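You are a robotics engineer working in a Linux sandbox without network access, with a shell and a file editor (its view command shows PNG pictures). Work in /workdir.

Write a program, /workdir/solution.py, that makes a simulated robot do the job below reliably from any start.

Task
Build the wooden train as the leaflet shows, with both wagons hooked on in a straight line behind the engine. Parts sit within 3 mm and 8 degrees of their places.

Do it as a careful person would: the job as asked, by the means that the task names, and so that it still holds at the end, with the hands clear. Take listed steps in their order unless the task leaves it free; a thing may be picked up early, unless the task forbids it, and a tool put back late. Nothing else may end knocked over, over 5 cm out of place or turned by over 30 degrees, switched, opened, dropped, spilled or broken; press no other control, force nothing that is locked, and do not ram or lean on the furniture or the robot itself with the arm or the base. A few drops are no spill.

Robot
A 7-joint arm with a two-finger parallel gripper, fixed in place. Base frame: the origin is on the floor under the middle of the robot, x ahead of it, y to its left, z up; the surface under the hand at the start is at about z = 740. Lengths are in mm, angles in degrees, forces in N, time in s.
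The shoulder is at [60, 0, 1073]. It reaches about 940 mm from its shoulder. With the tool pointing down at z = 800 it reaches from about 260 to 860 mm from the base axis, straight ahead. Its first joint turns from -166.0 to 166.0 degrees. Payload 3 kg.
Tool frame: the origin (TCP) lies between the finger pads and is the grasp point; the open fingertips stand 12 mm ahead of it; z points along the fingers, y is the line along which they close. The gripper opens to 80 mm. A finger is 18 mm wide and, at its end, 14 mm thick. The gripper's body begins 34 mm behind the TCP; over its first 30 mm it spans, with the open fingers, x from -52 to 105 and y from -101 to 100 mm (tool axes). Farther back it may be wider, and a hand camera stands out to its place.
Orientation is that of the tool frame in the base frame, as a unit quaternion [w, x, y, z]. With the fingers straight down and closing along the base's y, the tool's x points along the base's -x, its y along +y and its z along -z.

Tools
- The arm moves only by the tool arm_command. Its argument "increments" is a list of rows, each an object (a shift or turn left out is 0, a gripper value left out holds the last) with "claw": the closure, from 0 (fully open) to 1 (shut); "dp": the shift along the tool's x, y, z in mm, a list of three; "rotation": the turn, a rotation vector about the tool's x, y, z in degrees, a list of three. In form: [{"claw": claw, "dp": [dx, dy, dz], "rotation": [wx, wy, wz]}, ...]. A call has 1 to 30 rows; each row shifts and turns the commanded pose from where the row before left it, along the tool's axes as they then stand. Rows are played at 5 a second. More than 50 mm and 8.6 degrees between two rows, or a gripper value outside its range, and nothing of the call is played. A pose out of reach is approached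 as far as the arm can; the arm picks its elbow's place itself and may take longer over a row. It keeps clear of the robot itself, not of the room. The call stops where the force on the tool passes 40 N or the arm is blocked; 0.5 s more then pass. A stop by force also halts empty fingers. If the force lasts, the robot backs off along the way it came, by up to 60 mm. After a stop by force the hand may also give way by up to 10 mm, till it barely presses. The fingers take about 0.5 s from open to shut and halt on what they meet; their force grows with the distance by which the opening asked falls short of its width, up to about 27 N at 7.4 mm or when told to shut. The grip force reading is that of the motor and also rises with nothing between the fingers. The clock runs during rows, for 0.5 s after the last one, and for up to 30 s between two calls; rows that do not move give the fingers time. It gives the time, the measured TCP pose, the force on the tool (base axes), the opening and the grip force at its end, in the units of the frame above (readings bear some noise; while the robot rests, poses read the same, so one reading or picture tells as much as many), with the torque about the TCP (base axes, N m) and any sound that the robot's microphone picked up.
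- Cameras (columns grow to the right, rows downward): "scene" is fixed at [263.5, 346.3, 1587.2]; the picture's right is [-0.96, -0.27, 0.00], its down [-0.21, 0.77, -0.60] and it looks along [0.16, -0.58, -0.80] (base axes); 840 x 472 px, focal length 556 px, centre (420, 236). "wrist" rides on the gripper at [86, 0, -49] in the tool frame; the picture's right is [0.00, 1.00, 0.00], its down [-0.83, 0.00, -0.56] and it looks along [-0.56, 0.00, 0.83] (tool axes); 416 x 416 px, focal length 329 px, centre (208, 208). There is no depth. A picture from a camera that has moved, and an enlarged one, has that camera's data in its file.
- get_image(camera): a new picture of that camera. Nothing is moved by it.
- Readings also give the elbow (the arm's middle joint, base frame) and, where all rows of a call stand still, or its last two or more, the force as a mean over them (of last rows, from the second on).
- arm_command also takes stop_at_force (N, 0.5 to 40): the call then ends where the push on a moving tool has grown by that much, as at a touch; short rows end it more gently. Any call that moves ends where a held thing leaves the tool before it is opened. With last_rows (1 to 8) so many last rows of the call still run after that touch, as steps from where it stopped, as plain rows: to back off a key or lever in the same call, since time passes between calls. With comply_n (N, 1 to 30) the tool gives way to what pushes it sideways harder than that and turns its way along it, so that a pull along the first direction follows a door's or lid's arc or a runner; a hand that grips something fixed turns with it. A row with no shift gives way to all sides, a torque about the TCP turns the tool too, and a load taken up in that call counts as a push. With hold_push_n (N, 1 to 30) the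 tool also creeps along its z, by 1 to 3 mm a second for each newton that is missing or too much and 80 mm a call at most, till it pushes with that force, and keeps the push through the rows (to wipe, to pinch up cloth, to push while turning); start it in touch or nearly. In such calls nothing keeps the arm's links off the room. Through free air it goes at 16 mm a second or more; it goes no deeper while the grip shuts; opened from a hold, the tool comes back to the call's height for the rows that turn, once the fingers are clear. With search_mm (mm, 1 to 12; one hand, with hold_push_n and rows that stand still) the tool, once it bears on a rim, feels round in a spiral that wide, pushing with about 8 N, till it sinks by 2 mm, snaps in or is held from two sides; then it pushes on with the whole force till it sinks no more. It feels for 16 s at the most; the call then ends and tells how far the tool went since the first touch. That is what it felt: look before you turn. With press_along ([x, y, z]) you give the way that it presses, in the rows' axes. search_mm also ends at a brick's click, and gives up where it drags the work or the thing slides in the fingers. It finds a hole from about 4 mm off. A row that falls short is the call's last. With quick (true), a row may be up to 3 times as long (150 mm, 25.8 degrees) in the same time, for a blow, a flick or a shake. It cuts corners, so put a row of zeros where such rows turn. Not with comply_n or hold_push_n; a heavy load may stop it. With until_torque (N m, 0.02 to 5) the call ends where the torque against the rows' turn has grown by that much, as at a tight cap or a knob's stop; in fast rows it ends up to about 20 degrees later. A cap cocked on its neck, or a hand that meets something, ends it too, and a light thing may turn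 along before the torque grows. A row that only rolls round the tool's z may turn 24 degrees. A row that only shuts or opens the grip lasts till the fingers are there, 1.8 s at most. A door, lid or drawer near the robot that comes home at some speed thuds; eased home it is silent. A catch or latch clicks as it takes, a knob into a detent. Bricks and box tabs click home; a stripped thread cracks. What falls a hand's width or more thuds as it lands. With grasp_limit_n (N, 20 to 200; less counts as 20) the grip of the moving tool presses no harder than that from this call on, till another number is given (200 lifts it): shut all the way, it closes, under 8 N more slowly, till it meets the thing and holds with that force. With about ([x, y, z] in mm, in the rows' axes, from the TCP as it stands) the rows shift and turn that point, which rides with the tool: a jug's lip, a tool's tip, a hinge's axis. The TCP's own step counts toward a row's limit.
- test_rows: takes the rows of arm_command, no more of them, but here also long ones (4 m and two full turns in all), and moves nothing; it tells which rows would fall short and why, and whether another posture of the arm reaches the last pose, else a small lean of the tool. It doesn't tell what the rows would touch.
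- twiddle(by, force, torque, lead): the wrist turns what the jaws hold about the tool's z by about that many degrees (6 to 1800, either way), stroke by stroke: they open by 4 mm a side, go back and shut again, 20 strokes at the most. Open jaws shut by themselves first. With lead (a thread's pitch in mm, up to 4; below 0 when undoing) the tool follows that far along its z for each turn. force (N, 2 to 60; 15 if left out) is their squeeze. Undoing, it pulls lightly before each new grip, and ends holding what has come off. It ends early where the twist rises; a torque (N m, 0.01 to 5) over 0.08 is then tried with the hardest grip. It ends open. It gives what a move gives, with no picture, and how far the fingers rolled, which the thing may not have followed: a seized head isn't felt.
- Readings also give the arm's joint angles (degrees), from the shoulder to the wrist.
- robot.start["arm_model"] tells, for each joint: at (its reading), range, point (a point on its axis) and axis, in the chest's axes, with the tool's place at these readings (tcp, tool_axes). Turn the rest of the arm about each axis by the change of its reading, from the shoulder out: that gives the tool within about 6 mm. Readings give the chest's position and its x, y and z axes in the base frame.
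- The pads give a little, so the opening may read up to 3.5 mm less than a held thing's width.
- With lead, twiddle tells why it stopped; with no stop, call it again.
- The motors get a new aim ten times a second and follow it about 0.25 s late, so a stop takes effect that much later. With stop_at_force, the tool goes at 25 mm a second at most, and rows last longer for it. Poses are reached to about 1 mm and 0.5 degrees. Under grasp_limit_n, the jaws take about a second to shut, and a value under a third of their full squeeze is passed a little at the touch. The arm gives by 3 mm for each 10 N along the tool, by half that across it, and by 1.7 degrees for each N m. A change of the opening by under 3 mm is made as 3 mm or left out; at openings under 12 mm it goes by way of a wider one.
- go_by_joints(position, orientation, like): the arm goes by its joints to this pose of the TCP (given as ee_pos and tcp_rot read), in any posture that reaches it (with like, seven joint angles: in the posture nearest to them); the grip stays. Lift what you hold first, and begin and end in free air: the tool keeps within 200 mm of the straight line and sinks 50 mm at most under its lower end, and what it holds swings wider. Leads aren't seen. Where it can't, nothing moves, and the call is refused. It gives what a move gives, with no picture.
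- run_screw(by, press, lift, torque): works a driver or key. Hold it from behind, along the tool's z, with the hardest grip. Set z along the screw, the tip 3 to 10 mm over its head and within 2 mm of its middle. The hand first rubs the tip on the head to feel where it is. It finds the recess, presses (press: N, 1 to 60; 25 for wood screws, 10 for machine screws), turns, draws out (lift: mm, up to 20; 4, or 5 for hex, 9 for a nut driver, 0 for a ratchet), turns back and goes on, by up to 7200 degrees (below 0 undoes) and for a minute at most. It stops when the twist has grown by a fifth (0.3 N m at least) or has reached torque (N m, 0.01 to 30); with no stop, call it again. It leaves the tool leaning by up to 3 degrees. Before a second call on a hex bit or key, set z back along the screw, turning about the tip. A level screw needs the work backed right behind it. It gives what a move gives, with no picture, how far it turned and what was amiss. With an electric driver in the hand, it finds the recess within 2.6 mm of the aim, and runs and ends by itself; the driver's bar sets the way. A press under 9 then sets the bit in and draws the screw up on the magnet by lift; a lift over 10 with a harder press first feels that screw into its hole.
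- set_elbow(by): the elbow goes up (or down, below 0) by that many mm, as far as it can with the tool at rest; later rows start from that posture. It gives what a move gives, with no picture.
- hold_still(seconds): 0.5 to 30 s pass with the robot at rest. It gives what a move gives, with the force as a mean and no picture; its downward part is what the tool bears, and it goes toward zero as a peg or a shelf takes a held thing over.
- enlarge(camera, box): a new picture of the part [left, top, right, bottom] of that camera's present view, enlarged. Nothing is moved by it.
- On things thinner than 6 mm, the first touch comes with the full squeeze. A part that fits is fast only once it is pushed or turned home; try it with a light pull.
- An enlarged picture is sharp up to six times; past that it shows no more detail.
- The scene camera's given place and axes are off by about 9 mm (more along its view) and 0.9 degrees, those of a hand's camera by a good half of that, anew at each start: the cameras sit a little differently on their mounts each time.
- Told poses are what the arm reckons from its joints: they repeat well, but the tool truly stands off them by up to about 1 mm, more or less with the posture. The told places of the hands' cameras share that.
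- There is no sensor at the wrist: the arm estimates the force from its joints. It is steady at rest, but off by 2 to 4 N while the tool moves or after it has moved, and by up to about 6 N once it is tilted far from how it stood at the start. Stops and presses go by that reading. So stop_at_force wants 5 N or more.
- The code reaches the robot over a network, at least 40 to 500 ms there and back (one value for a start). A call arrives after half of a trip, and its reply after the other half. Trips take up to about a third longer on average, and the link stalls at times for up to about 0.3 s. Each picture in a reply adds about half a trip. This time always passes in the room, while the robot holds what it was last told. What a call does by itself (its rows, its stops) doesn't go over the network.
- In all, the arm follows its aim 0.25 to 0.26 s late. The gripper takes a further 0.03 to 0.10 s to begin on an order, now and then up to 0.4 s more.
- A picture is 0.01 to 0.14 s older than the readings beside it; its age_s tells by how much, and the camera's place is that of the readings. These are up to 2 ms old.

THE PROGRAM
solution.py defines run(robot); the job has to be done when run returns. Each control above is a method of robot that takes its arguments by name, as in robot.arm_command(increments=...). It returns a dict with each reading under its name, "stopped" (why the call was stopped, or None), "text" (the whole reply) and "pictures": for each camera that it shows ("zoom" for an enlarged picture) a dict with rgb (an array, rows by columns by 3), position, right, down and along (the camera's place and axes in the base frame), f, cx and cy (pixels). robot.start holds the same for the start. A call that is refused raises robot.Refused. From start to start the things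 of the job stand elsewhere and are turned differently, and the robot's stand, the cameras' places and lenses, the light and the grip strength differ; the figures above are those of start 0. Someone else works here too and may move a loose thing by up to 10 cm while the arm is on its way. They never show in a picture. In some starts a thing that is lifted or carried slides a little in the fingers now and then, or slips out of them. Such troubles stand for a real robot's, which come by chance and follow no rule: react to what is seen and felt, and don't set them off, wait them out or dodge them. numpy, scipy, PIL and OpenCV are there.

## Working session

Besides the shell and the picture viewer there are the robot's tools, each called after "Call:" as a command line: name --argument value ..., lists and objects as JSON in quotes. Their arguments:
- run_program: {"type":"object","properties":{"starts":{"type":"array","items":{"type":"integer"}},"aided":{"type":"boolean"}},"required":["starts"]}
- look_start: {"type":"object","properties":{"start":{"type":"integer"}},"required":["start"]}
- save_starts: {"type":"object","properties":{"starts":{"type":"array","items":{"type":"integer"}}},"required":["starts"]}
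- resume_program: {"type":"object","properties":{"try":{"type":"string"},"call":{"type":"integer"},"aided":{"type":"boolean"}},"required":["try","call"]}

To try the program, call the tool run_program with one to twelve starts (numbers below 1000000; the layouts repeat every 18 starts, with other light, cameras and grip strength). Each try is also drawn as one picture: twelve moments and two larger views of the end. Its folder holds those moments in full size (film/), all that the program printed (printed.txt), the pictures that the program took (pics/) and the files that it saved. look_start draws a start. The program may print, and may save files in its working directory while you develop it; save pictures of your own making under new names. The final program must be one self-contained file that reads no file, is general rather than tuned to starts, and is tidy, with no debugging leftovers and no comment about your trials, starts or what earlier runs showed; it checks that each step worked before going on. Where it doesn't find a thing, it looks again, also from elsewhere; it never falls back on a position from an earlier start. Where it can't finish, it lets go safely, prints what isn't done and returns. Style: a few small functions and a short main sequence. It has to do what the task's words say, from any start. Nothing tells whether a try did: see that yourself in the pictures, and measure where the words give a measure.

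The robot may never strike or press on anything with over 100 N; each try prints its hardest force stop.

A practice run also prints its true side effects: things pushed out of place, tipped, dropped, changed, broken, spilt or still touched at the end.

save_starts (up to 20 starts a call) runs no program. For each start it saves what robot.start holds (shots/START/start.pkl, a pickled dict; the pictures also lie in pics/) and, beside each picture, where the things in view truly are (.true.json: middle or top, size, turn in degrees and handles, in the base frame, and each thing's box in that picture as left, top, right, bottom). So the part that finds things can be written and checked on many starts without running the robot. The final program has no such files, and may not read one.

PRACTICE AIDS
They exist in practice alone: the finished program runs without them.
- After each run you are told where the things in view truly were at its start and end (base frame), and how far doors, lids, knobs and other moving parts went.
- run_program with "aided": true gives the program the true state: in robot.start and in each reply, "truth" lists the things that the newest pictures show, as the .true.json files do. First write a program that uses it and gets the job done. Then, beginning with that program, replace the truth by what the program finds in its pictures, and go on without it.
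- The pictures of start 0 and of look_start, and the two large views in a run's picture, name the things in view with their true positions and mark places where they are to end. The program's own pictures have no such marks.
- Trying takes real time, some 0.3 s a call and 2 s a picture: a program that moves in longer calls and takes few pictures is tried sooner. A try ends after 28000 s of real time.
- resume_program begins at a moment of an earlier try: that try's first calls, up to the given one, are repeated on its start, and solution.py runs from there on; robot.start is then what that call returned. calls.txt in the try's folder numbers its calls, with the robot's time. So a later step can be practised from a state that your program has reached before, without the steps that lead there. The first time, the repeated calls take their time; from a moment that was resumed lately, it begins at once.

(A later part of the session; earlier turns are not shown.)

```bash
cd /workdir && cat src/00_head.py src/10_geometry.py src/20_parts.py src/25_steps.py
```

```text
"""Builds the wooden train of the leaflet.

Every part is a small geometric model that is found by its colour and then fitted to the edges
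in the wrist camera's pictures. Grasps are planned against those models, the part's seat in the
fingers and its place on the train are measured before each insertion, and each step is looked
at before the next begins. Lengths are in mm, angles in degrees, poses are 4x4 matrices.
"""
from collections import namedtuple
from functools import lru_cache
from itertools import chain, islice, product

import cv2
import numpy as np
from numpy.linalg import inv, norm
from scipy.optimize import least_squares
from scipy.spatial import ConvexHull, cKDTree
from scipy.spatial.transform import Rotation

TABLE = 740.0
SHOULDER = np.array([60.0, 0.0, 1073.0])


class Trouble(Exception):
    """A step that did not work out."""


# ---------------------------------------------------------------- poses

def pose(position=(0, 0, 0), turn=(0, 0, 0)):
    """A 4x4 pose from a position and a rotation vector in degrees."""
    T = np.eye(4)
    T[:3, :3] = Rotation.from_rotvec(turn, degrees=True).as_matrix()
    T[:3, 3] = position
    return T


def shift(x=0.0, y=0.0, z=0.0):
    return pose((x, y, z))


def spin(x=0.0, y=0.0, z=0.0):
    return pose(turn=(x, y, z))


def raised(T, height):
    return shift(z=height) @ T


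def apply(T, points):
    return np.asarray(points, float) @ T[:3, :3].T + T[:3, 3]


def twist(T):
    """Position and rotation vector of a pose, as six numbers."""
    return np.r_[T[:3, 3], Rotation.from_matrix(T[:3, :3]).as_rotvec(degrees=True)]


def heading(T):
    return np.degrees(np.arctan2(T[1, 0], T[0, 0]))


def levelled(T):
    """The nearest pose that stands upright on the table."""
    return pose((*T[:2, 3], TABLE), (0, 0, heading(T)))


def differ(a, b):
    """Distance and angle between two poses."""
    step = twist(inv(a) @ b)
    return norm(step[:3]), norm(step[3:])


def wrap(angle):
    return (angle + 180.0) % 360.0 - 180.0


def unit(v):
    return v / np.maximum(norm(v, axis=-1, keepdims=True), 1e-9)


# ---------------------------------------------------------------- shapes

def circle(radius, x=0.0, y=0.0, z=0.0, n=24):
    a = np.linspace(0, 2 * np.pi, n, endpoint=False)
    return np.c_[x + radius * np.cos(a), y + radius * np.sin(a), np.full(n, float(z))]


def lathe(profile, x=0.0, y=0.0, n=24):
    """Corners of a turned solid whose profile is a list of (radius, height)."""
    return np.vstack([circle(r, x, y, z, n) for r, z in profile])


def box(xs, ys, zs, bevel=0.0):
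    corners = np.array(list(product(xs, ys, zs)), float)
    inward = np.sign(corners.mean(0) - corners) * bevel
    return np.vstack([corners + inward * (1 - axis) for axis in np.eye(3)])


class Shape:
    """A union of coloured convex solids, with the rims of its holes."""

    def __init__(self, solids, rims=()):
        self.colours = [colour for colour, _ in solids]
        self.rims = list(rims)
        hulls = [ConvexHull(corners) for _, corners in solids]
        self.corners = [hull.points[hull.vertices] for hull in hulls]
        self.planes = [np.unique(hull.equations.round(5), axis=0).astype(np.float32)
                       for hull in hulls]
        edges = [self._edges(hull) for hull in hulls] + [self._rim(rim) for rim in self.rims]
        self.edge, self.tangent, self.left, self.right = (np.vstack(e) for e in zip(*edges))
        self.sharp = np.sum(self.left * self.right, 1) < 0.3
        self.sharp |= np.all(self.left == self.right, 1)
        self.skin = self._skin(hulls)
        self.centre = (self.skin.min(0) + self.skin.max(0)) / 2
        self.radius = norm(self.skin - self.centre, axis=1).max()

    @staticmethod
    def _edges(hull):
        """Points along the hull's edges, their directions and the two faces' normals."""
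        normals, spacing, rows = hull.equations[:, :3], max(1.5, hull.area ** 0.5 / 100), []
        for i, j in product(range(len(normals)), range(3)):
            k = hull.neighbors[i, j]
            if k > i and normals[i] @ normals[k] < 0.9999:
                a, b = hull.points[np.delete(hull.simplices[i], j)]
                n = int(norm(b - a) / spacing) + 1
                rows += [(a + (b - a) * (s + 0.5) / n, b - a, normals[i], normals[k])
                         for s in range(n)]
        points, along, left, right = np.array(rows).transpose(1, 0, 2)
        return points, unit(along), left, right

    @staticmethod
    def _rim(rim):
        points, facing = rim
        normals = np.tile([0.0, 0.0, facing], (len(points), 1))
        return points, unit(np.roll(points, -1, 0) - np.roll(points, 1, 0)), normals, normals

    @staticmethod
    def _skin(hulls):
        """An even scatter of points over the surface."""
        points, spacing = [], max(3.0, max(hull.area for hull in hulls) ** 0.5 / 50)
        for hull in hulls:
            for corners in hull.points[hull.simplices]:
                n = int(norm(corners - np.roll(corners, 1, 0), axis=1).max() / spacing) + 1
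                i, j = np.triu_indices(n + 1)
                points.append(np.c_[i, j - i, n - j] @ corners / n)
        points = np.vstack(points)
        _, first = np.unique((points / spacing).round(), axis=0, return_index=True)
        return points[first]

    def joined(self, bodies):
        """This shape with other (shape, pose) bodies fixed to it."""
        bodies = [(self, np.eye(4))] + bodies
        return Shape([(colour, apply(T, corners)) for shape, T in bodies
                      for colour, corners in zip(shape.colours, shape.corners)],
                     [(apply(T, rim), facing) for shape, T in bodies for rim, facing in shape.rims])

    def hides(self, points, eye, margin=0.3):
        """Which points (shape's frame) are hidden from the eye by this shape?"""
        hidden = np.zeros(len(points), bool)
        rays = (points - eye).astype(np.float32)
        for planes, corners in zip(self.planes, self.corners):
            middle = corners.mean(0)
            aside = norm(np.cross(unit(rays), middle - eye), axis=1)
            near = np.flatnonzero(aside < norm(corners - middle, axis=1).max() + abs(margin))
            height = (planes[:, :3] @ eye + planes[:, 3] + margin).astype(np.float32)
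            slope = rays[near] @ planes[:, :3].T
            t = -height / np.where(slope == 0, np.float32(1e-9), slope)
            enter = np.where(slope < 0, t, 0).max(1)
            hidden[near] |= enter < np.where(slope >= 0, t, 1).min(1).clip(max=1)
        return hidden


def bounds(shape, T=np.eye(4)):
    """The box round a shape at the pose T."""
    corners = apply(T, np.vstack(shape.corners))
    return np.array([[corners.min(0), corners.max(0)]])


def landed(shape, T):
    """The pose T, raised or lowered till the shape's lowest corner is at height 0."""
    return raised(T, -bounds(shape, T)[0, 0, 2])


def peg(x, y, foot, top, radius=5.1):
    return 'wood', lathe([(radius, foot), (radius, top - 2.3), (radius - 1.8, top)], x, y, 16)


def chassis(colour, eye):
    """Solids and rims of a vehicle; x points to its rear, z = 0 is the table."""
    solids, rims = [], []
    for x, side in product((-37, 37), (-1, 1)):
        for paint, profile in (('black', [(16.7, 27.2), (16.7, 35.0)]),
                               ('wood', [(5.0, 34.0), (5.0, 35.8)])):
            u, v, w = lathe(profile).T
            solids.append((paint, np.c_[u + x, side * w, v + 16.8]))
    solids += [('wood', box((56, 86.7), (-9.9, 9.9), (12, 18.5), 0.6)), peg(77, 0, 18.5, 36.5, 3.9)]
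    if eye:
        solids.append(('wood', box((-87.8, -56), (-11, 11), (22, 29.2))))
        rims.append((circle(5.1, -77, 0, 29.2), 1))
    return solids + [(colour, box((-57.8, 57.8), (-26, 26), (12, 30), 2.2))], rims


def vehicle(colour, load, sockets=(), eye=True):
    solids, rims = chassis(colour, eye)
    return Shape(solids + load, rims + list(sockets))


def drilled(colour, corners, holes, top, radius=5.6):
    """One solid with upright through holes; top(y) is the height of its upper face."""
    rims = []
    for x, y in holes:
        upper = circle(radius, x, y)
        upper[:, 2] = top(upper[:, 1])
        rims += [(upper, 1), (circle(radius, x, y), -1)]
    return Shape([(colour, corners)], rims)


def block(colour, length, width, height, holes):
    corners = box((-length / 2, length / 2), (-width / 2, width / 2), (0, height))
    return drilled(colour, corners, holes, lambda y: height)


def extrude(ys, zs, length):
    return np.vstack([np.c_[np.full(len(ys), x), ys, zs] for x in (-length / 2, length / 2)])


def boiler():
    a = np.radians(np.linspace(-145, 145, 27))
    return drilled('red', extrude(22 * np.sin(a), 18 + 22 * np.cos(a), 69.6), [(-17, 0), (17, 0)],
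                   lambda y: 18 + np.sqrt(22 ** 2 - y ** 2), 5.4)


def roof():
    def top(y):
        return 14.9 - 4.9 * (y / 26.6) ** 2
    ys = np.linspace(-26.6, 26.6, 9)
    corners = extrude(np.r_[ys, -26.6, 26.6], np.r_[top(ys), 0, 0], 41.6)
    return drilled('black', corners, [(0, -12), (0, 12)], top, 5.7)


def ring(colour):
    corners = lathe([(15.6, 0), (17.1, 1.5), (17.1, 20.5), (15.6, 22)])
    return drilled(colour, corners, [(0, 0)], lambda y: 22, 5.5)


def turned(colour, *profiles, dowel=False):
    foot = [('wood', lathe([(3.8, 0), (5, 1.5), (5, 14)], n=16))] if dowel else []
    return Shape(foot + [(colour, lathe(profile)) for profile in profiles])


def leaflet():
    """The A3 sheet on its stand; x points from the middle of its foot to behind it."""
    return Shape([('white', apply(spin(y=-60), box((0, 297), (-210, 210), (-2, 1))))])


class Kind:
    """What is known of a sort of part.

    turn:  the least turn about its upright axis that leaves it the same (0 if it is round).
    grips: (point, azimuths of the hand, width, cost) for each way to hold it upright.
    falls: (turn, heights on its axis at which to hold it) for each other way it can rest.
    lean:  how far it may lean when it is let go, and still settle upright.
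    rocks: the leans to the side that it can have in its seat.
    """

    def __init__(self, colour, shape, turn, grips=(), falls=(), lean=14, rocks=(0,)):
        self.colour, self.shape, self.turn, self.grips = colour, shape, turn, grips
        self.falls, self.lean, self.rocks = falls, lean, rocks
        self.rests = [np.eye(4)] + [landed(shape, spin(*fall)) for fall, _ in falls]

    def rest(self, T):
        """The number of the rest that a pose is nearest to."""
        return int(np.argmax([rest[2, :3] @ T[2, :3] for rest in self.rests]))

    def grounded(self, T):
        """The nearest pose that rests on the table."""
        rest = self.rests[self.rest(T)]
        return levelled(T @ inv(rest)) @ rest


ACROSS, ALONG, AROUND = (0, 180), (90, 270), tuple(range(0, 360, 15))
ON_SIDE, ON_END, OVER = (90, 0, 0), (0, 90, 0), (180, 0, 0)
TILTS = (0, 12, -12, 24, -24, 35, -35, 45, -45, 53)


def grips(azimuths, width, heights, x=0.0, cost=0.0):
    """Grips at several heights, the first one preferred."""
    return [((x, 0, z), azimuths, width, cost + 2 * i) for i, z in enumerate(heights)]


def catalogue():
    two, three = [(-18.5, 0), (18.5, 0)], [(-37, 0), (0, 0), (37, 0)]
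    as_block = (180, grips(ACROSS, 40, (16, 20, 25)) + grips(ALONG, 72, (16,), cost=25),
                [(ON_SIDE, [11]), (ON_END, [11])])
    as_ring = 0, grips(AROUND, 34, (16, 20, 25)), [(ON_END, [11])]
    engine = vehicle('green', [peg(-36.5, 0, 30, 50.3), peg(-2.5, 0, 30, 50.3),
                               peg(37, -12, 30, 83.2), peg(37, 12, 30, 83.2)], eye=False)
    goods = vehicle('blue', [peg(x, y, 30, 85) for x, y in three])
    milk = vehicle('red', [('red', box((-55.8, 55.8), (-22, 22), (30, 41.8)))],
                   [(circle(13.7, x, y, 41.8, 40), 1) for x, y in three])
    churn = turned('white', [(11.2, 0), (13.1, 1.9), (13.1, 29.8), (7.7, 39)],
                   [(7.7, 39), (7.7, 42.8)], [(10.4, 42.8), (10.4, 46.3), (9.4, 47.3)])
    chimney = turned('black', [(9, 14), (9, 34.2)],
                     [(9, 34.2), (11.9, 39), (11.9, 43), (11.3, 45.2)], dowel=True)
    dome = turned('yellow', [(11.1, 14), (11.1, 24.8), (8.4, 31.2), (4, 34)], dowel=True)
    return {
        'engine': Kind('green', engine, 360, grips(ACROSS, 34, (58, 68), x=37)),
        'goods wagon': Kind('blue', goods, 360, grips(AROUND, 10, (60, 68, 76))),
        'milk wagon': Kind('red', milk, 360, grips(ACROSS, 52, (24, 29))),
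        'plank': Kind('green', block('green', 110, 40, 12, three), 180,
                      [((x, 0, 14), ACROSS, 40, abs(x) / 2) for x in (0, -25, 25)]),
        'boiler': Kind('red', boiler(), 180,
                       grips(ACROSS, 44, (23, 26)) + grips(ALONG, 70, (26,), cost=25),
                       [(ON_END, [18]), (OVER, [18])]),
        'orange block': Kind('orange', block('orange', 72, 40, 22, two), *as_block),
        'teal block': Kind('teal', block('teal', 72, 40, 22, two), *as_block),
        'spare plank': Kind('wood', block('wood', 100, 40, 16, [(-28, 0), (28, 0)]), 180),
        'cab': Kind('yellow', block('yellow', 35.6, 49.6, 44, [(0, -12), (0, 12)]), 180,
                    grips(ACROSS, 50, (28, 36)) + grips(ALONG, 36, (28, 36), cost=5),
                    [(ON_SIDE, [22, 32]), (ON_END, [22, 32])]),
        'roof': Kind('black', roof(), 180,
                     grips(ALONG, 42, (14,)) + grips(ACROSS, 54, (14,), cost=3),
                     [(ON_END, [7]), (OVER, [2])]),
        'white ring': Kind('white', ring('white'), *as_ring),
        'yellow ring': Kind('yellow', ring('yellow'), *as_ring),
        'churn': Kind('white', churn, 0, grips(AROUND, 26, (27, 32)), [(ON_END, [20, 27])]),
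        'chimney': Kind('black', chimney, 0, grips(AROUND, 24, (37,)),
                        [((0, 83.4, 0), [39]), (OVER, [24])], 3, (0, 7, -7)),
        'dome': Kind('yellow', dome, 0, grips(AROUND, 22, (26,)),
                     [(ON_END, [21, 26])] + [((0, tilt, 0), [19]) for tilt in (113, 151, 180)],
                     3, (0, 7, -7)),
        'lamp': Kind('orange', turned('orange', [(9.5, 0), (9.5, 32.4), (7.9, 34)]), 0,
                     grips(AROUND, 19, (25, 30, 34)), [(ON_END, [20, 28])]),
    }


def hand_boxes(opening):
    """The hand as boxes (low corner, high corner) in the tool frame; the fingers come first."""
    boxes = []
    for side in (-1, 1):
        boxes.append([(-9, 9), side * (opening / 2 + np.array([0, 14])), (-12, 12)])
        boxes.append([(-10.5, 10.5), side * (opening / 2 + np.array([6, 27])), (-34, -10)])
    boxes += [[(-22, 22), (-101, 101), (-58, -34)], [(-32, 32), (-104, 104), (-150, -58)],
              [(-53, -25), (-21, 21), (-90, -44)], [(70, 110), (-15, 15), (-80, -33)],
              [(25, 80), (-8, 8), (-105, -60)], [(-55, 55), (-55, 55), (-260, -105)]]
    return np.sort(np.array(boxes, float), axis=2).transpose(0, 2, 1)


@lru_cache(maxsize=None)
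def fingers(opening):
    return Shape([('black', box(*corners.T)) for corners in hand_boxes(opening)[:4]])


# The leaflet's steps: part, the vehicle that takes it, its seat there, and how far it slides on.
STEPS = (
    ('boiler', 'engine', (-19.5, 0, 30), 20.3),
    ('cab', 'engine', (37, 0, 30), 53.2),
    ('roof', 'engine', (37, 0, 74), 9.2),
    ('dome', 'engine', (-2.5, 0, 56), 14),
    ('chimney', 'engine', (-36.5, 0, 56), 14),
    ('goods wagon', 'engine', (154, 0, 0), 14.5),
    ('orange block', 'goods wagon', (-18.5, 0, 30), 55),
    ('white ring', 'goods wagon', (37, 0, 30), 55),
    ('yellow ring', 'goods wagon', (-37, 0, 52), 33),
    ('teal block', 'goods wagon', (18.5, 0, 52), 33),
    ('plank', 'goods wagon', (0, 0, 74), 11),
    ('milk wagon', 'goods wagon', (154, 0, 0), 14.5),
    ('churn', 'milk wagon', (-37, 0, 30), 12),
    ('churn', 'milk wagon', (0, 0, 30), 12),
    ('churn', 'milk wagon', (37, 0, 30), 12),
    ('lamp', 'milk wagon', (77, 0, 18.5), 18),
)
```

```bash
cd /workdir && cat src/30_vision.py src/35_find.py
```

```text
# ---------------------------------------------------------------- pictures

COLOURS = ('table', 'red', 'orange', 'wood', 'yellow', 'green', 'teal', 'blue', 'white', 'black')
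UNKNOWN = 255


def ramp(x, zero, one):
    return np.clip((x - zero) / (one - zero), 0, 1)


def tones(rgb):
    """Two logarithmic colour differences and the brightness of each pixel."""
    logs = np.log(cv2.GaussianBlur(np.asarray(rgb, np.float32), (0, 0), 1.0) + 8)
    r, g, b = cv2.split(logs)
    return cv2.merge([r - (g + b) / 2, 0.866 * (g - b), logs.max(2)])


def commonest_tint(pictures):
    """The colour that fills most of these pictures: that of the table."""
    tints = np.vstack([tones(p['rgb'])[::4, ::4, :2].reshape(-1, 2) for p in pictures])
    counts, xs, ys = np.histogram2d(*tints.T, bins=150, range=[(-1.5, 1.5)] * 2)
    i, j = np.unravel_index(cv2.GaussianBlur(counts, (0, 0), 2).argmax(), counts.shape)
    return np.array([xs[i], ys[j]]) + 0.01


def table_tone(tone, tint):
    """The table's tone all over a picture, carried on smoothly behind the things on it."""
    small = tone[4::8, 4::8]
    smooth = norm(small - cv2.blur(tone, (9, 9))[4::8, 4::8], axis=2) < 0.04

    def likeness(reference, *widths):
        return smooth * np.exp(-np.sum(((small - reference) / widths) ** 2, 2) / 2) + 1e-12

    mean = np.r_[tint, 0]
    for widths in ((0.03, 0.03, 99), (0.03, 0.03, 0.5), (0.03, 0.03, 0.3)):
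        mean = np.average(small.reshape(-1, 3), 0, likeness(mean, *widths).ravel())
    field, gate = mean, likeness(mean, 0.04, 0.04, 0.3) > 0.1
    for _ in range(2):
        weight = gate * likeness(field, 0.04, 0.04, 0.25)
        mixed = cv2.GaussianBlur(np.dstack([small * weight[..., None], weight]), (0, 0), 5)
        field = (mixed[..., :3] + 0.05 * mean) / (mixed[..., 3:] + 0.05)
    return cv2.resize(field.astype(np.float32), tone.shape[1::-1])


def colour_maps(rgb, tint):
    """For each of COLOURS, how well each pixel matches it (0 to 1)."""
    tone = tones(rgb)
    x, y, level = cv2.split(tone - table_tone(tone, tint))
    strength, hue = cv2.cartToPolar(x, y, angleInDegrees=True)
    bluish = -0.7 * (x + y)

    def band(low, high, least, soft=8):
        off = np.abs(wrap(hue - (low + high) / 2)) - (high - low) / 2
        return ramp(off, soft, 0) * ramp(strength, 0.6 * least, least)

    pale = ramp(strength, 0.55, 0.4)
    white = np.maximum(ramp(bluish, 0.04, 0.09) * ramp(level, -0.6, -0.35), ramp(level, 0.15, 0.3))
    dark = np.maximum(ramp(level, -0.6, -0.9), ramp(bluish, 0.03, 0.08) * ramp(level, -0.2, -0.45))
    maps = {'table': ramp(strength, 0.12, 0.06) * ramp(np.abs(level + 0.3), 0.7, 0.5),
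            'red': band(-20, 10, 0.45), 'orange': band(16, 34, 0.45), 'wood': band(20, 50, 0.17),
            'yellow': band(42, 70, 0.35, 6), 'green': band(135, 176, 0.25),
            'teal': band(182, 203, 0.4), 'blue': band(203, 235, 0.6),
            'white': white * pale * ramp(bluish, -0.08, -0.02), 'black': dark * pale}
    return np.stack([maps[colour] for colour in COLOURS]).astype(np.float32)


class View:
    """A picture with its camera; `cover` lists (shape, pose) of the hand's things in view."""

    def __init__(self, picture, correction=np.eye(4), cover=(), tint=None):
        axes = np.c_[picture['right'], picture['down'], picture['along']]
        self.told = pose(picture['position'], Rotation.from_matrix(axes).as_rotvec(degrees=True))
        self.pose = self.told @ correction
        self.f = picture['f']
        self.centre = np.array([picture['cx'], picture['cy']]) - 0.5
        self.image = cv2.GaussianBlur(np.asarray(picture['rgb'], np.float32), (0, 0), 0.7)
        self.size = np.array(self.image.shape[1::-1])
        self.cover = list(cover)
        self.colours = None if tint is None else colour_maps(picture['rgb'], tint)

    @property
    def eye(self):
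        return self.pose[:3, 3]

    def project(self, points):
        local = (points - self.eye) @ self.pose[:3, :3]
        return self.centre + self.f * local[..., :2] / np.maximum(local[..., 2:], 1e-3)

    def inside(self, pixels, margin=3):
        return np.all((pixels >= margin) & (pixels <= self.size - 1 - margin), axis=-1)

    def ground(self, pixels, z=TABLE):
        """Where the rays of these pixels meet the level plane at height z."""
        flat = (np.asarray(pixels, float) - self.centre) / self.f
        rays = np.concatenate([flat, np.ones_like(flat[..., :1])], -1) @ self.pose[:3, :3].T
        return self.eye + rays * (z - self.eye[2]) / np.minimum(rays[..., 2:], -1e-3)

    def scale(self, point):
        """Pixels to the millimetre at a point."""
        return self.f / max((point - self.eye) @ self.pose[:3, 2], 1.0)

    def outline(self, corners):
        """The polygon that a convex solid covers in the picture."""
        depth = (corners - self.eye) @ self.pose[:3, 2] - 20
        if depth.min() < 0:
            ahead, behind = np.meshgrid(np.flatnonzero(depth > 0), np.flatnonzero(depth <= 0))
            a, b = corners[ahead.ravel()], corners[behind.ravel()]
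            share = (depth[ahead] / (depth[ahead] - depth[behind])).reshape(-1, 1)
            corners = np.vstack([corners[depth > 0], a + (b - a) * share])
        if len(corners) < 3:
            return None
        return cv2.convexHull(self.project(corners).astype(np.float32))[:, 0]

    def paint(self, bodies, size=None, origin=(0, 0), zoom=1.0):
        """A picture of colour numbers (0 where nothing is) of (shape, pose) bodies."""
        canvas = np.zeros(tuple(self.size[::-1] if size is None else size), np.uint8)
        for shape, T in bodies:
            patches = [(COLOURS.index(c), v) for c, v in zip(shape.colours, shape.corners)]
            patches += [(UNKNOWN, rim) for rim, facing in shape.rims
                        if facing * T[:3, 2] @ (self.eye - apply(T, rim[0])) > 0]
            for number, corners in patches:
                polygon = self.outline(apply(T, corners))
                if polygon is not None:
                    polygon = ((polygon - origin + 0.5) * zoom - 0.5) * 8
                    cv2.fillConvexPoly(canvas, polygon.round().astype(np.int32), number, shift=3)
        return canvas

    def steps(self, pixels, normals, reach):
        """Offset and strength of the best colour step along each normal, within reach."""
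        s = np.arange(-np.ceil(reach) - 1, np.ceil(reach) + 1.1, 0.5)
        line = pixels[:, None] + normals[:, None] * s[:, None]
        aside = normals[:, None, ::-1] * (1, -1)
        profile = sum(cv2.remap(self.image, (line + k * aside).astype(np.float32), None,
                                cv2.INTER_LINEAR, borderMode=cv2.BORDER_REPLICATE)
                      for k in (-1, 0, 1)) / 3
        change = profile[:, 2:] - profile[:, :-2]
        grey = change.mean(2)
        step = np.sqrt(grey ** 2 + 3 * np.sum((change - grey[..., None]) ** 2, 2))
        step /= profile[:, 1:-1].mean(2) + 50
        before, at, after, s = step[:, :-2], step[:, 1:-1], step[:, 2:], s[2:-2]
        merit = (at >= before) * (at >= after) * np.minimum(at, 0.2) * np.exp(-(s / reach) ** 2)
        best = np.arange(len(pixels)), merit.argmax(1)
        bend = np.minimum(before[best] - 2 * at[best] + after[best], -1e-6)
        offset = s[best[1]] + 0.25 * np.clip((before[best] - after[best]) / bend, -1, 1)
        return offset, ramp(at[best], 0.02, 0.07) * (merit[best] > 0)


# ---------------------------------------------------------------- fitting models to edges

def in_sight(points, shape, T, view, blockers):
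    """Numbers of those of a shape's points that show in the view, and their share of all that
    the shape itself doesn't hide."""
    chosen = np.flatnonzero(~shape.hides(points, apply(inv(T), view.eye)))
    count = max(len(chosen), 1)
    chosen = chosen[view.inside(view.project(apply(T, points[chosen])))]
    for margin, bodies in ((-1.0, view.cover), (0.3, blockers)):
        for other, where in bodies:
            local, eye = apply(inv(where) @ T, points[chosen]), apply(inv(where), view.eye)
            aside = norm(np.cross(unit(local - eye), other.centre - eye), axis=1)
            if np.any(aside < other.radius):
                chosen = chosen[~other.hides(local, eye, margin)]
    return chosen, len(chosen) / count


def visible_edges(shape, T, view, blockers):
    """Like in_sight, for the points of the shape's outline and sharp edges."""
    sight = unit(apply(inv(T), view.eye) - shape.edge)
    left, right = np.sum(sight * shape.left, 1), np.sum(sight * shape.right, 1)
    edges = np.flatnonzero((left * right < 0) | (shape.sharp & (left > 0.1) & (right > 0.1)))
    chosen, share = in_sight(shape.edge[edges], shape, T, view, blockers)
    return edges[chosen], share


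def match_edges(shape, T, view, chosen, reach):
    """For edge points: their places, offsets to the picture's edges (px), weights, and how
    the offsets change per mm of the points' movement."""
    points = apply(T, shape.edge[chosen])
    pixels = view.project(points)
    along = unit(view.project(points + 0.1 * shape.tangent[chosen] @ T[:3, :3].T) - pixels)
    normals = along[:, ::-1] * (-1, 1)
    offset, strength = view.steps(pixels, normals, reach)
    slope = np.stack([np.sum((view.project(points + 0.01 * axis) - pixels) * normals, 1) * 100
                      for axis in np.eye(3)], 1)
    return points, offset, strength, slope


def motion_rows(points, slope, frame):
    """How the offsets change with a shift and turn about the axes of a frame."""
    local = slope @ frame[:3, :3]
    return np.c_[local, np.radians(np.cross(apply(inv(frame), points), local))]


def fit(shape, T, views, blockers, spread, axes=np.eye(4), reaches=(4, 2.5, 1.5, 1, 0.7)):
    """Move a pose to where the shape's edges meet those of the pictures.

    spread is how far it may be off along and about the given axes. Returns the pose, the share
    of its visible edges that were found in the last view, and the share of edges that is visible.
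    """
    frame = axes.copy()
    frame[:3, 3] = apply(T, shape.centre)
    prior, change, start = np.diag(1 / np.square(spread)), np.zeros(6), inv(frame) @ T
    seen_at, support, share = None, 0.0, 0.0
    for reach in reaches:
        if seen_at is None or norm(change - seen_at) > 1.5:
            seen_at = change.copy()
            sights = [(view, *visible_edges(shape, T, view, blockers)) for view in views]
            sights = [sight for sight in sights if len(sight[1]) >= 12]
            if not sights:
                return T, 0.0, 0.0
            share = max(sight[2] for sight in sights)
        normal, right = prior.copy(), -prior @ change
        moved = frame @ pose(change[:3], change[3:])
        for view, chosen, _ in sights:
            pixels = max(2.0, reach * view.scale(frame[:3, 3]))
            points, offset, strength, slope = match_edges(shape, T, view, chosen, pixels)
            rows = motion_rows(points, slope, moved)
            weight = strength / (1 + (2.5 * offset / pixels) ** 2) ** 2
            normal += rows.T @ (rows * weight[:, None])
            right += rows.T @ (weight * offset)
            support = np.mean((strength > 0.3) & (np.abs(offset) < 0.6 * pixels))
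        change = change + np.linalg.solve(normal, right)
        T = frame @ pose(change[:3], change[3:]) @ start
    return T, support, share


# ---------------------------------------------------------------- finding things by colour

def open_pixels(view, blockers):
    """Where neither the hand nor one of the blockers is in the picture."""
    hidden = cv2.dilate(view.paint(view.cover), np.ones((7, 7))) | view.paint(blockers)
    return cv2.dilate(hidden, np.ones((3, 3))) == 0


def window(view, shape, T, spare):
    """Corner and size of a square of the picture round a thing, with `spare` mm to each side."""
    middle = apply(T, shape.centre)
    half = int(min(1.2 * (shape.radius + spare) * view.scale(middle), view.size.max())) + 4
    return view.project(middle).round().astype(int) - half, 2 * half


def crop(image, corner, size):
    """A square of an image, zero where it lies outside."""
    return cv2.warpAffine(image.astype(np.float32), np.float32(np.c_[np.eye(2), -corner]), (size, size))


def overlap(colour, shape, T, view, free):
    """How well a thing's outline and colours match the picture, and how much of it shows."""
    corner, size = window(view, shape, T, 5)
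    if np.any(corner > view.size) or np.any(corner + size < 0):
        return 0.0, 0.0
    painted, free = view.paint([(shape, T)], (size, size), corner), crop(free, corner, size) > 0
    own = crop(view.colours[COLOURS.index(colour)], corner, size)
    depth = cv2.distanceTransform(np.uint8(painted == 0), cv2.DIST_L2, 3)
    halo = (depth > 2) & (depth < 3 + 0.3 * np.count_nonzero(painted) ** 0.5) & free
    hits, area = 0.0, 0
    for number in np.setdiff1d(painted, (0, UNKNOWN)):
        patch = (painted == number) & free
        hits += crop(view.colours[number], corner, size)[patch].sum()
        area += patch.sum()
    shows = np.count_nonzero(painted[free]) / max(np.count_nonzero(painted), 1)
    return hits / max(area + own[halo].sum(), 1), shows


def presence(part, T, views, blockers, spread=(2, 2, 2, 6, 6, 1)):
    """How well a part's colour and edges show near a pose (0 to 1; None if hidden), and where."""
    shape, scores = part.shape, []
    views = [view for view in views if in_sight(shape.skin, shape, T, view, blockers)[1] > 0.2]
    T = fit(shape, T, views, blockers, spread, reaches=(4, 3, 2, 1.5, 1.2, 1))[0]
    for view in views:
        points = apply(T, shape.skin[in_sight(shape.skin, shape, T, view, blockers)[0]])
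        columns, rows = view.project(points).round().astype(int).T
        colour = view.colours[COLOURS.index(part.kind.colour), rows, columns]
        support = fit(shape, T, [view], blockers, (0.1,) * 6, reaches=(1.2,))[1]
        scores.append((colour.sum() / (len(colour) + 1) + support) / 2)
    return np.mean(scores) if scores else None, T


def seated(part, T, seat):
    """Is the pose T that of a part in its seat, with the play that it has there?"""
    away = norm(apply(T, part.shape.centre) - apply(seat, part.shape.centre))
    return away < 3.5 and T[:3, 2] @ seat[:3, 2] > np.cos(np.radians(12))


def at_home(part, seat, views, blockers):
    """How well a part shows in its seat, upright or leaning to a side; None if it is hidden."""
    starts = [seat @ pose((0, 0, 7), (lean, 0, 0)) @ shift(z=-7) for lean in part.kind.rocks]
    fits = [presence(part, T, views, blockers, (0.5, 0.5, 0.2, 1, 1, 0.5)) for T in starts]
    scores = [score * seated(part, T, seat) for score, T in fits if score is not None]
    return max(scores, default=None)


def whereabouts(part, seat, views, blockers):
    """The seat if a part is in it, its pose if it is perched above that, and else None."""
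    score = at_home(part, seat, views, blockers)
    if score is None or score > 0.7:
        return seat
    leans = [(0, 0)] + [(24 * x, 24 * y) for x, y, _ in circle(1, n=8)]
    fits = [presence(part, seat @ pose((0, 0, rise), (*lean, 0)), views, blockers)
            for rise, lean in product((5, 12), leans)]
    score, T = max(((score + 0.08, seat) if seated(part, T, seat) else (score, T)
                    for score, T in [(score, seat)] + fits if score is not None),
                   key=lambda entry: entry[0])
    return T if score > 0.5 else None


def strangers(view, colours, blockers):
    """Places on the table where the view shows a thing of these colours that is no blocker."""
    free = cv2.erode(np.uint8(open_pixels(view, blockers)), np.ones((21, 21)))
    painted = view.colours[[COLOURS.index(colour) for colour in colours]].max(0) > 0.8
    solid = cv2.morphologyEx(painted * free, cv2.MORPH_OPEN, np.ones((9, 9)))
    _, _, stats, middles = cv2.connectedComponentsWithStats(solid)
    places, areas = view.ground(middles[1:], TABLE + 10), stats[1:, cv2.CC_STAT_AREA]
    return [place for place, area in zip(places, areas) if area > 150 * view.scale(place) ** 2]


def guesses(thing, rest, view, free):
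    """Rough poses of a thing on the blobs of its colours; `rest` is the way it lies."""
    paints = [thing.kind.colour] + [part.kind.colour for part, _ in thing.load[::-1]]
    mains, numbers = ([COLOURS.index(colour) for colour in dict.fromkeys(colours)][:4]
                      for colours in (paints, paints + thing.shape.colours))
    own = np.uint8(view.colours[mains].max(0) * free > 0.5)
    if thing.load:
        own = cv2.morphologyEx(own, cv2.MORPH_CLOSE, np.ones((5, 5)))
    solid = cv2.morphologyEx(own, cv2.MORPH_OPEN, np.ones((4, 4)))
    _, _, stats, middles = cv2.connectedComponentsWithStats(solid)
    centre, turn = apply(rest, thing.shape.centre), thing.kind.turn if rest[2, 2] > 0.9 else 360
    for area, middle in zip(stats[1:, cv2.CC_STAT_AREA], middles[1:]):
        foot = view.ground(middle, TABLE + centre[2]) - (0, 0, centre[2])
        poses = [pose(foot, (0, 0, yaw)) @ shift(*-centre[:2]) @ rest
                 for yaw in range(0, max(turn, 1), 4 if thing.shape.radius > 50 else 10)]
        corner, size = window(view, thing.shape, poses[0], 0)
        expected = np.isin(view.paint([(thing.shape, poses[0])], (size, size), corner), mains).sum()
        if not 0.2 * expected < area < 4 * expected or polar(foot)[1] > 1100:
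            continue
        slack, zoom, found = size // 4, min(1, 120 / size), []
        maps = [crop((2 * view.colours[n] - 1) * free, corner - slack, size + 2 * slack) for n in numbers]
        patch = cv2.resize(np.dstack(maps), None, fx=zoom, fy=zoom, interpolation=cv2.INTER_AREA)
        for T in poses:
            painted = view.paint([(thing.shape, T)], (round(size * zoom),) * 2, corner, zoom)
            template = np.float32(painted[..., None] == numbers)
            _, merit, _, at = cv2.minMaxLoc(cv2.matchTemplate(patch, template, cv2.TM_CCORR))
            there = view.ground(middle + np.array(at) / zoom - slack, TABLE + centre[2]) - foot
            found.append((merit / zoom ** 2, shift(*there[:2]) @ T))
        best = int(np.argmax([merit for merit, _ in found]))
        for i in (best, best - len(found) // 2) if turn == 360 else (best,):
            if found[i][0] > 0.25 * expected:
                yield found[i][1]


def likeness(colour, shape, T, views, frees, blockers):
    """How well edges and colours agree with a pose (0 to 1), and how many views' worth show it."""
    total, shown = 0.0, 1e-6
    for view, free in zip(views, frees):
        if overlap(colour, shape, T, view, free)[1] > 0.3:
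            near, support, _ = fit(shape, T, [view], blockers, flat(2, 1), reaches=(4, 2.5, 1.2))
            match, shows = overlap(colour, shape, near, view, free)
            total, shown = total + shows ** 2 * (match + support) / 2, shown + shows ** 2
    return total / shown, shown


def flat(slide, turn):
    """The spread of a thing that rests on the table."""
    return slide, slide, 0.01, 0.01, 0.01, turn


def find(thing, views, blockers, rests=(np.eye(4),), hints=()):
    """Poses at which a thing shows in the views, with their likeness, the best first."""
    frees, found = [open_pixels(view, blockers) for view in views], []
    for view, free in zip(views, frees):
        for T in chain(*[guesses(thing, rest, view, free) for rest in rests], hints):
            if any(score > 0.75 and norm(twist(inv(T) @ other)) < 20 for score, other in found):
                continue
            T, support, _ = fit(thing.shape, T, [view], blockers, flat(5, 6), reaches=(7, 5, 4, 3, 2))
            if support > 0.5 and overlap(thing.kind.colour, thing.shape, T, view, free)[0] > 0.3:
                score, shown = likeness(thing.kind.colour, thing.shape, T, views, frees, blockers)
                found.append((score * min(1, 0.5 + shown), T))
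    return sorted(found, key=lambda entry: -entry[0])


def find_leaflet(shape, views):
    """The pose at which the sheet's foot and sides best part white from other colours."""
    inner = [(15, y) for y in np.linspace(-190, 190, 11)]
    outer = [(-15, y) for _, y in inner]
    for side, up in product((-1, 1), (30, 70, 110, 150, 190)):
        inner, outer = inner + [(up, side * 197)], outer + [(up, side * 225)]
    probes = apply(spin(y=-60), np.c_[inner + outer, np.zeros(2 * len(inner))]).clip(min=(-99, -999, 0))
    whites = [np.where(open_pixels(view, []), cv2.blur(view.colours[COLOURS.index('white')], (9, 9)), np.nan)
              for view in views]
    middle = np.median([polar(view.eye)[0] for view in views])
    grid = np.array(list(product(np.arange(-50, 51, 2.5) + middle, range(450, 950, 20), range(-60, 61, 5))))
    for _ in range(2):
        places = SHOULDER[0] + grid[:, 1] * np.exp(1j * np.radians(grid[:, 0]))
        turned = places[:, None] + np.exp(1j * np.radians(grid[:, :1] + grid[:, 2:])) * (probes[:, :2] @ (1, 1j))
        points = np.dstack([turned.real, turned.imag, np.broadcast_to(TABLE + probes[:, 2], turned.shape)])
        merit = 0
        for view, white in zip(views, whites):
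            pixels = view.project(points).astype(np.float32)
            seen = cv2.remap(white.astype(np.float32), pixels, None, cv2.INTER_NEAREST, borderValue=np.nan)
            merit += np.nansum(seen[:, :len(inner)] - seen[:, len(inner):] - 0.3, 1)
        best = merit.argmax()
        T = pose((places[best].real, places[best].imag, TABLE), (0, 0, grid[best, 0] + grid[best, 2]))
        grid = grid[best] + np.array(list(product(np.linspace(-1, 1, 9), repeat=3))) * (2.5, 20, 5)
    return fit(shape, T, views, [], flat(10, 3), reaches=(12, 8, 5, 4))[:2]


# ---------------------------------------------------------------- the camera's place on the hand

def reconcile(shape, poses, views):
    """The correction of the told camera pose under which a thing's poses in several views agree.

    Returns the common pose, the correction, and the greatest disagreement left, in pixels.
    """
    marks = shape.skin[::50]
    seen = [view.project(apply(T, marks)) for T, view in zip(poses, views)]

    def unpack(x):
        return levelled(poses[0]) @ pose((*x[:2], 0), (0, 0, x[2])), pose(x[3:6], x[6:])

    def misses(x):
        T, correction = unpack(x)
        for view in views:
            view.pose = view.told @ correction
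        return np.ravel([view.project(apply(T, marks)) - at for view, at in zip(views, seen)])

    result = least_squares(lambda x: np.r_[misses(x), x[3:] * (1, 1, 1, 5, 5, 5)], np.zeros(9),
                           loss='soft_l1')
    return (*unpack(result.x), np.sqrt(np.mean(misses(result.x).reshape(len(views), -1) ** 2, 1)).max())


def calibrate(shape, T, correction, views, blockers):
    """Fit a thing's pose on the table and the camera's correction to the edges in all views."""
    for reach in (5, 4, 3, 2, 1.5, 1, 0.7, 0.7):
        normal, right = np.diag(1 / np.square(flat(5, 5) + (5, 5, 5, 1, 1, 1))), np.zeros(12)
        for view in views:
            chosen, _ = visible_edges(shape, T, view, blockers)
            pixels = max(2.0, reach * view.scale(T[:3, 3]))
            points, offset, strength, slope = match_edges(shape, T, view, chosen, pixels)
            rows = np.c_[motion_rows(points, slope, T), -motion_rows(points, slope, view.pose)]
            weight = strength / (1 + (2.5 * offset / pixels) ** 2) ** 2
            normal += rows.T @ (rows * weight[:, None])
            right += rows.T @ (weight * offset)
        change = np.linalg.solve(normal, right)
        T, correction = T @ pose(change[:3], change[3:6]), correction @ pose(change[6:9], change[9:])
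        for view in views:
            view.pose = view.told @ correction
    return T, correction
```

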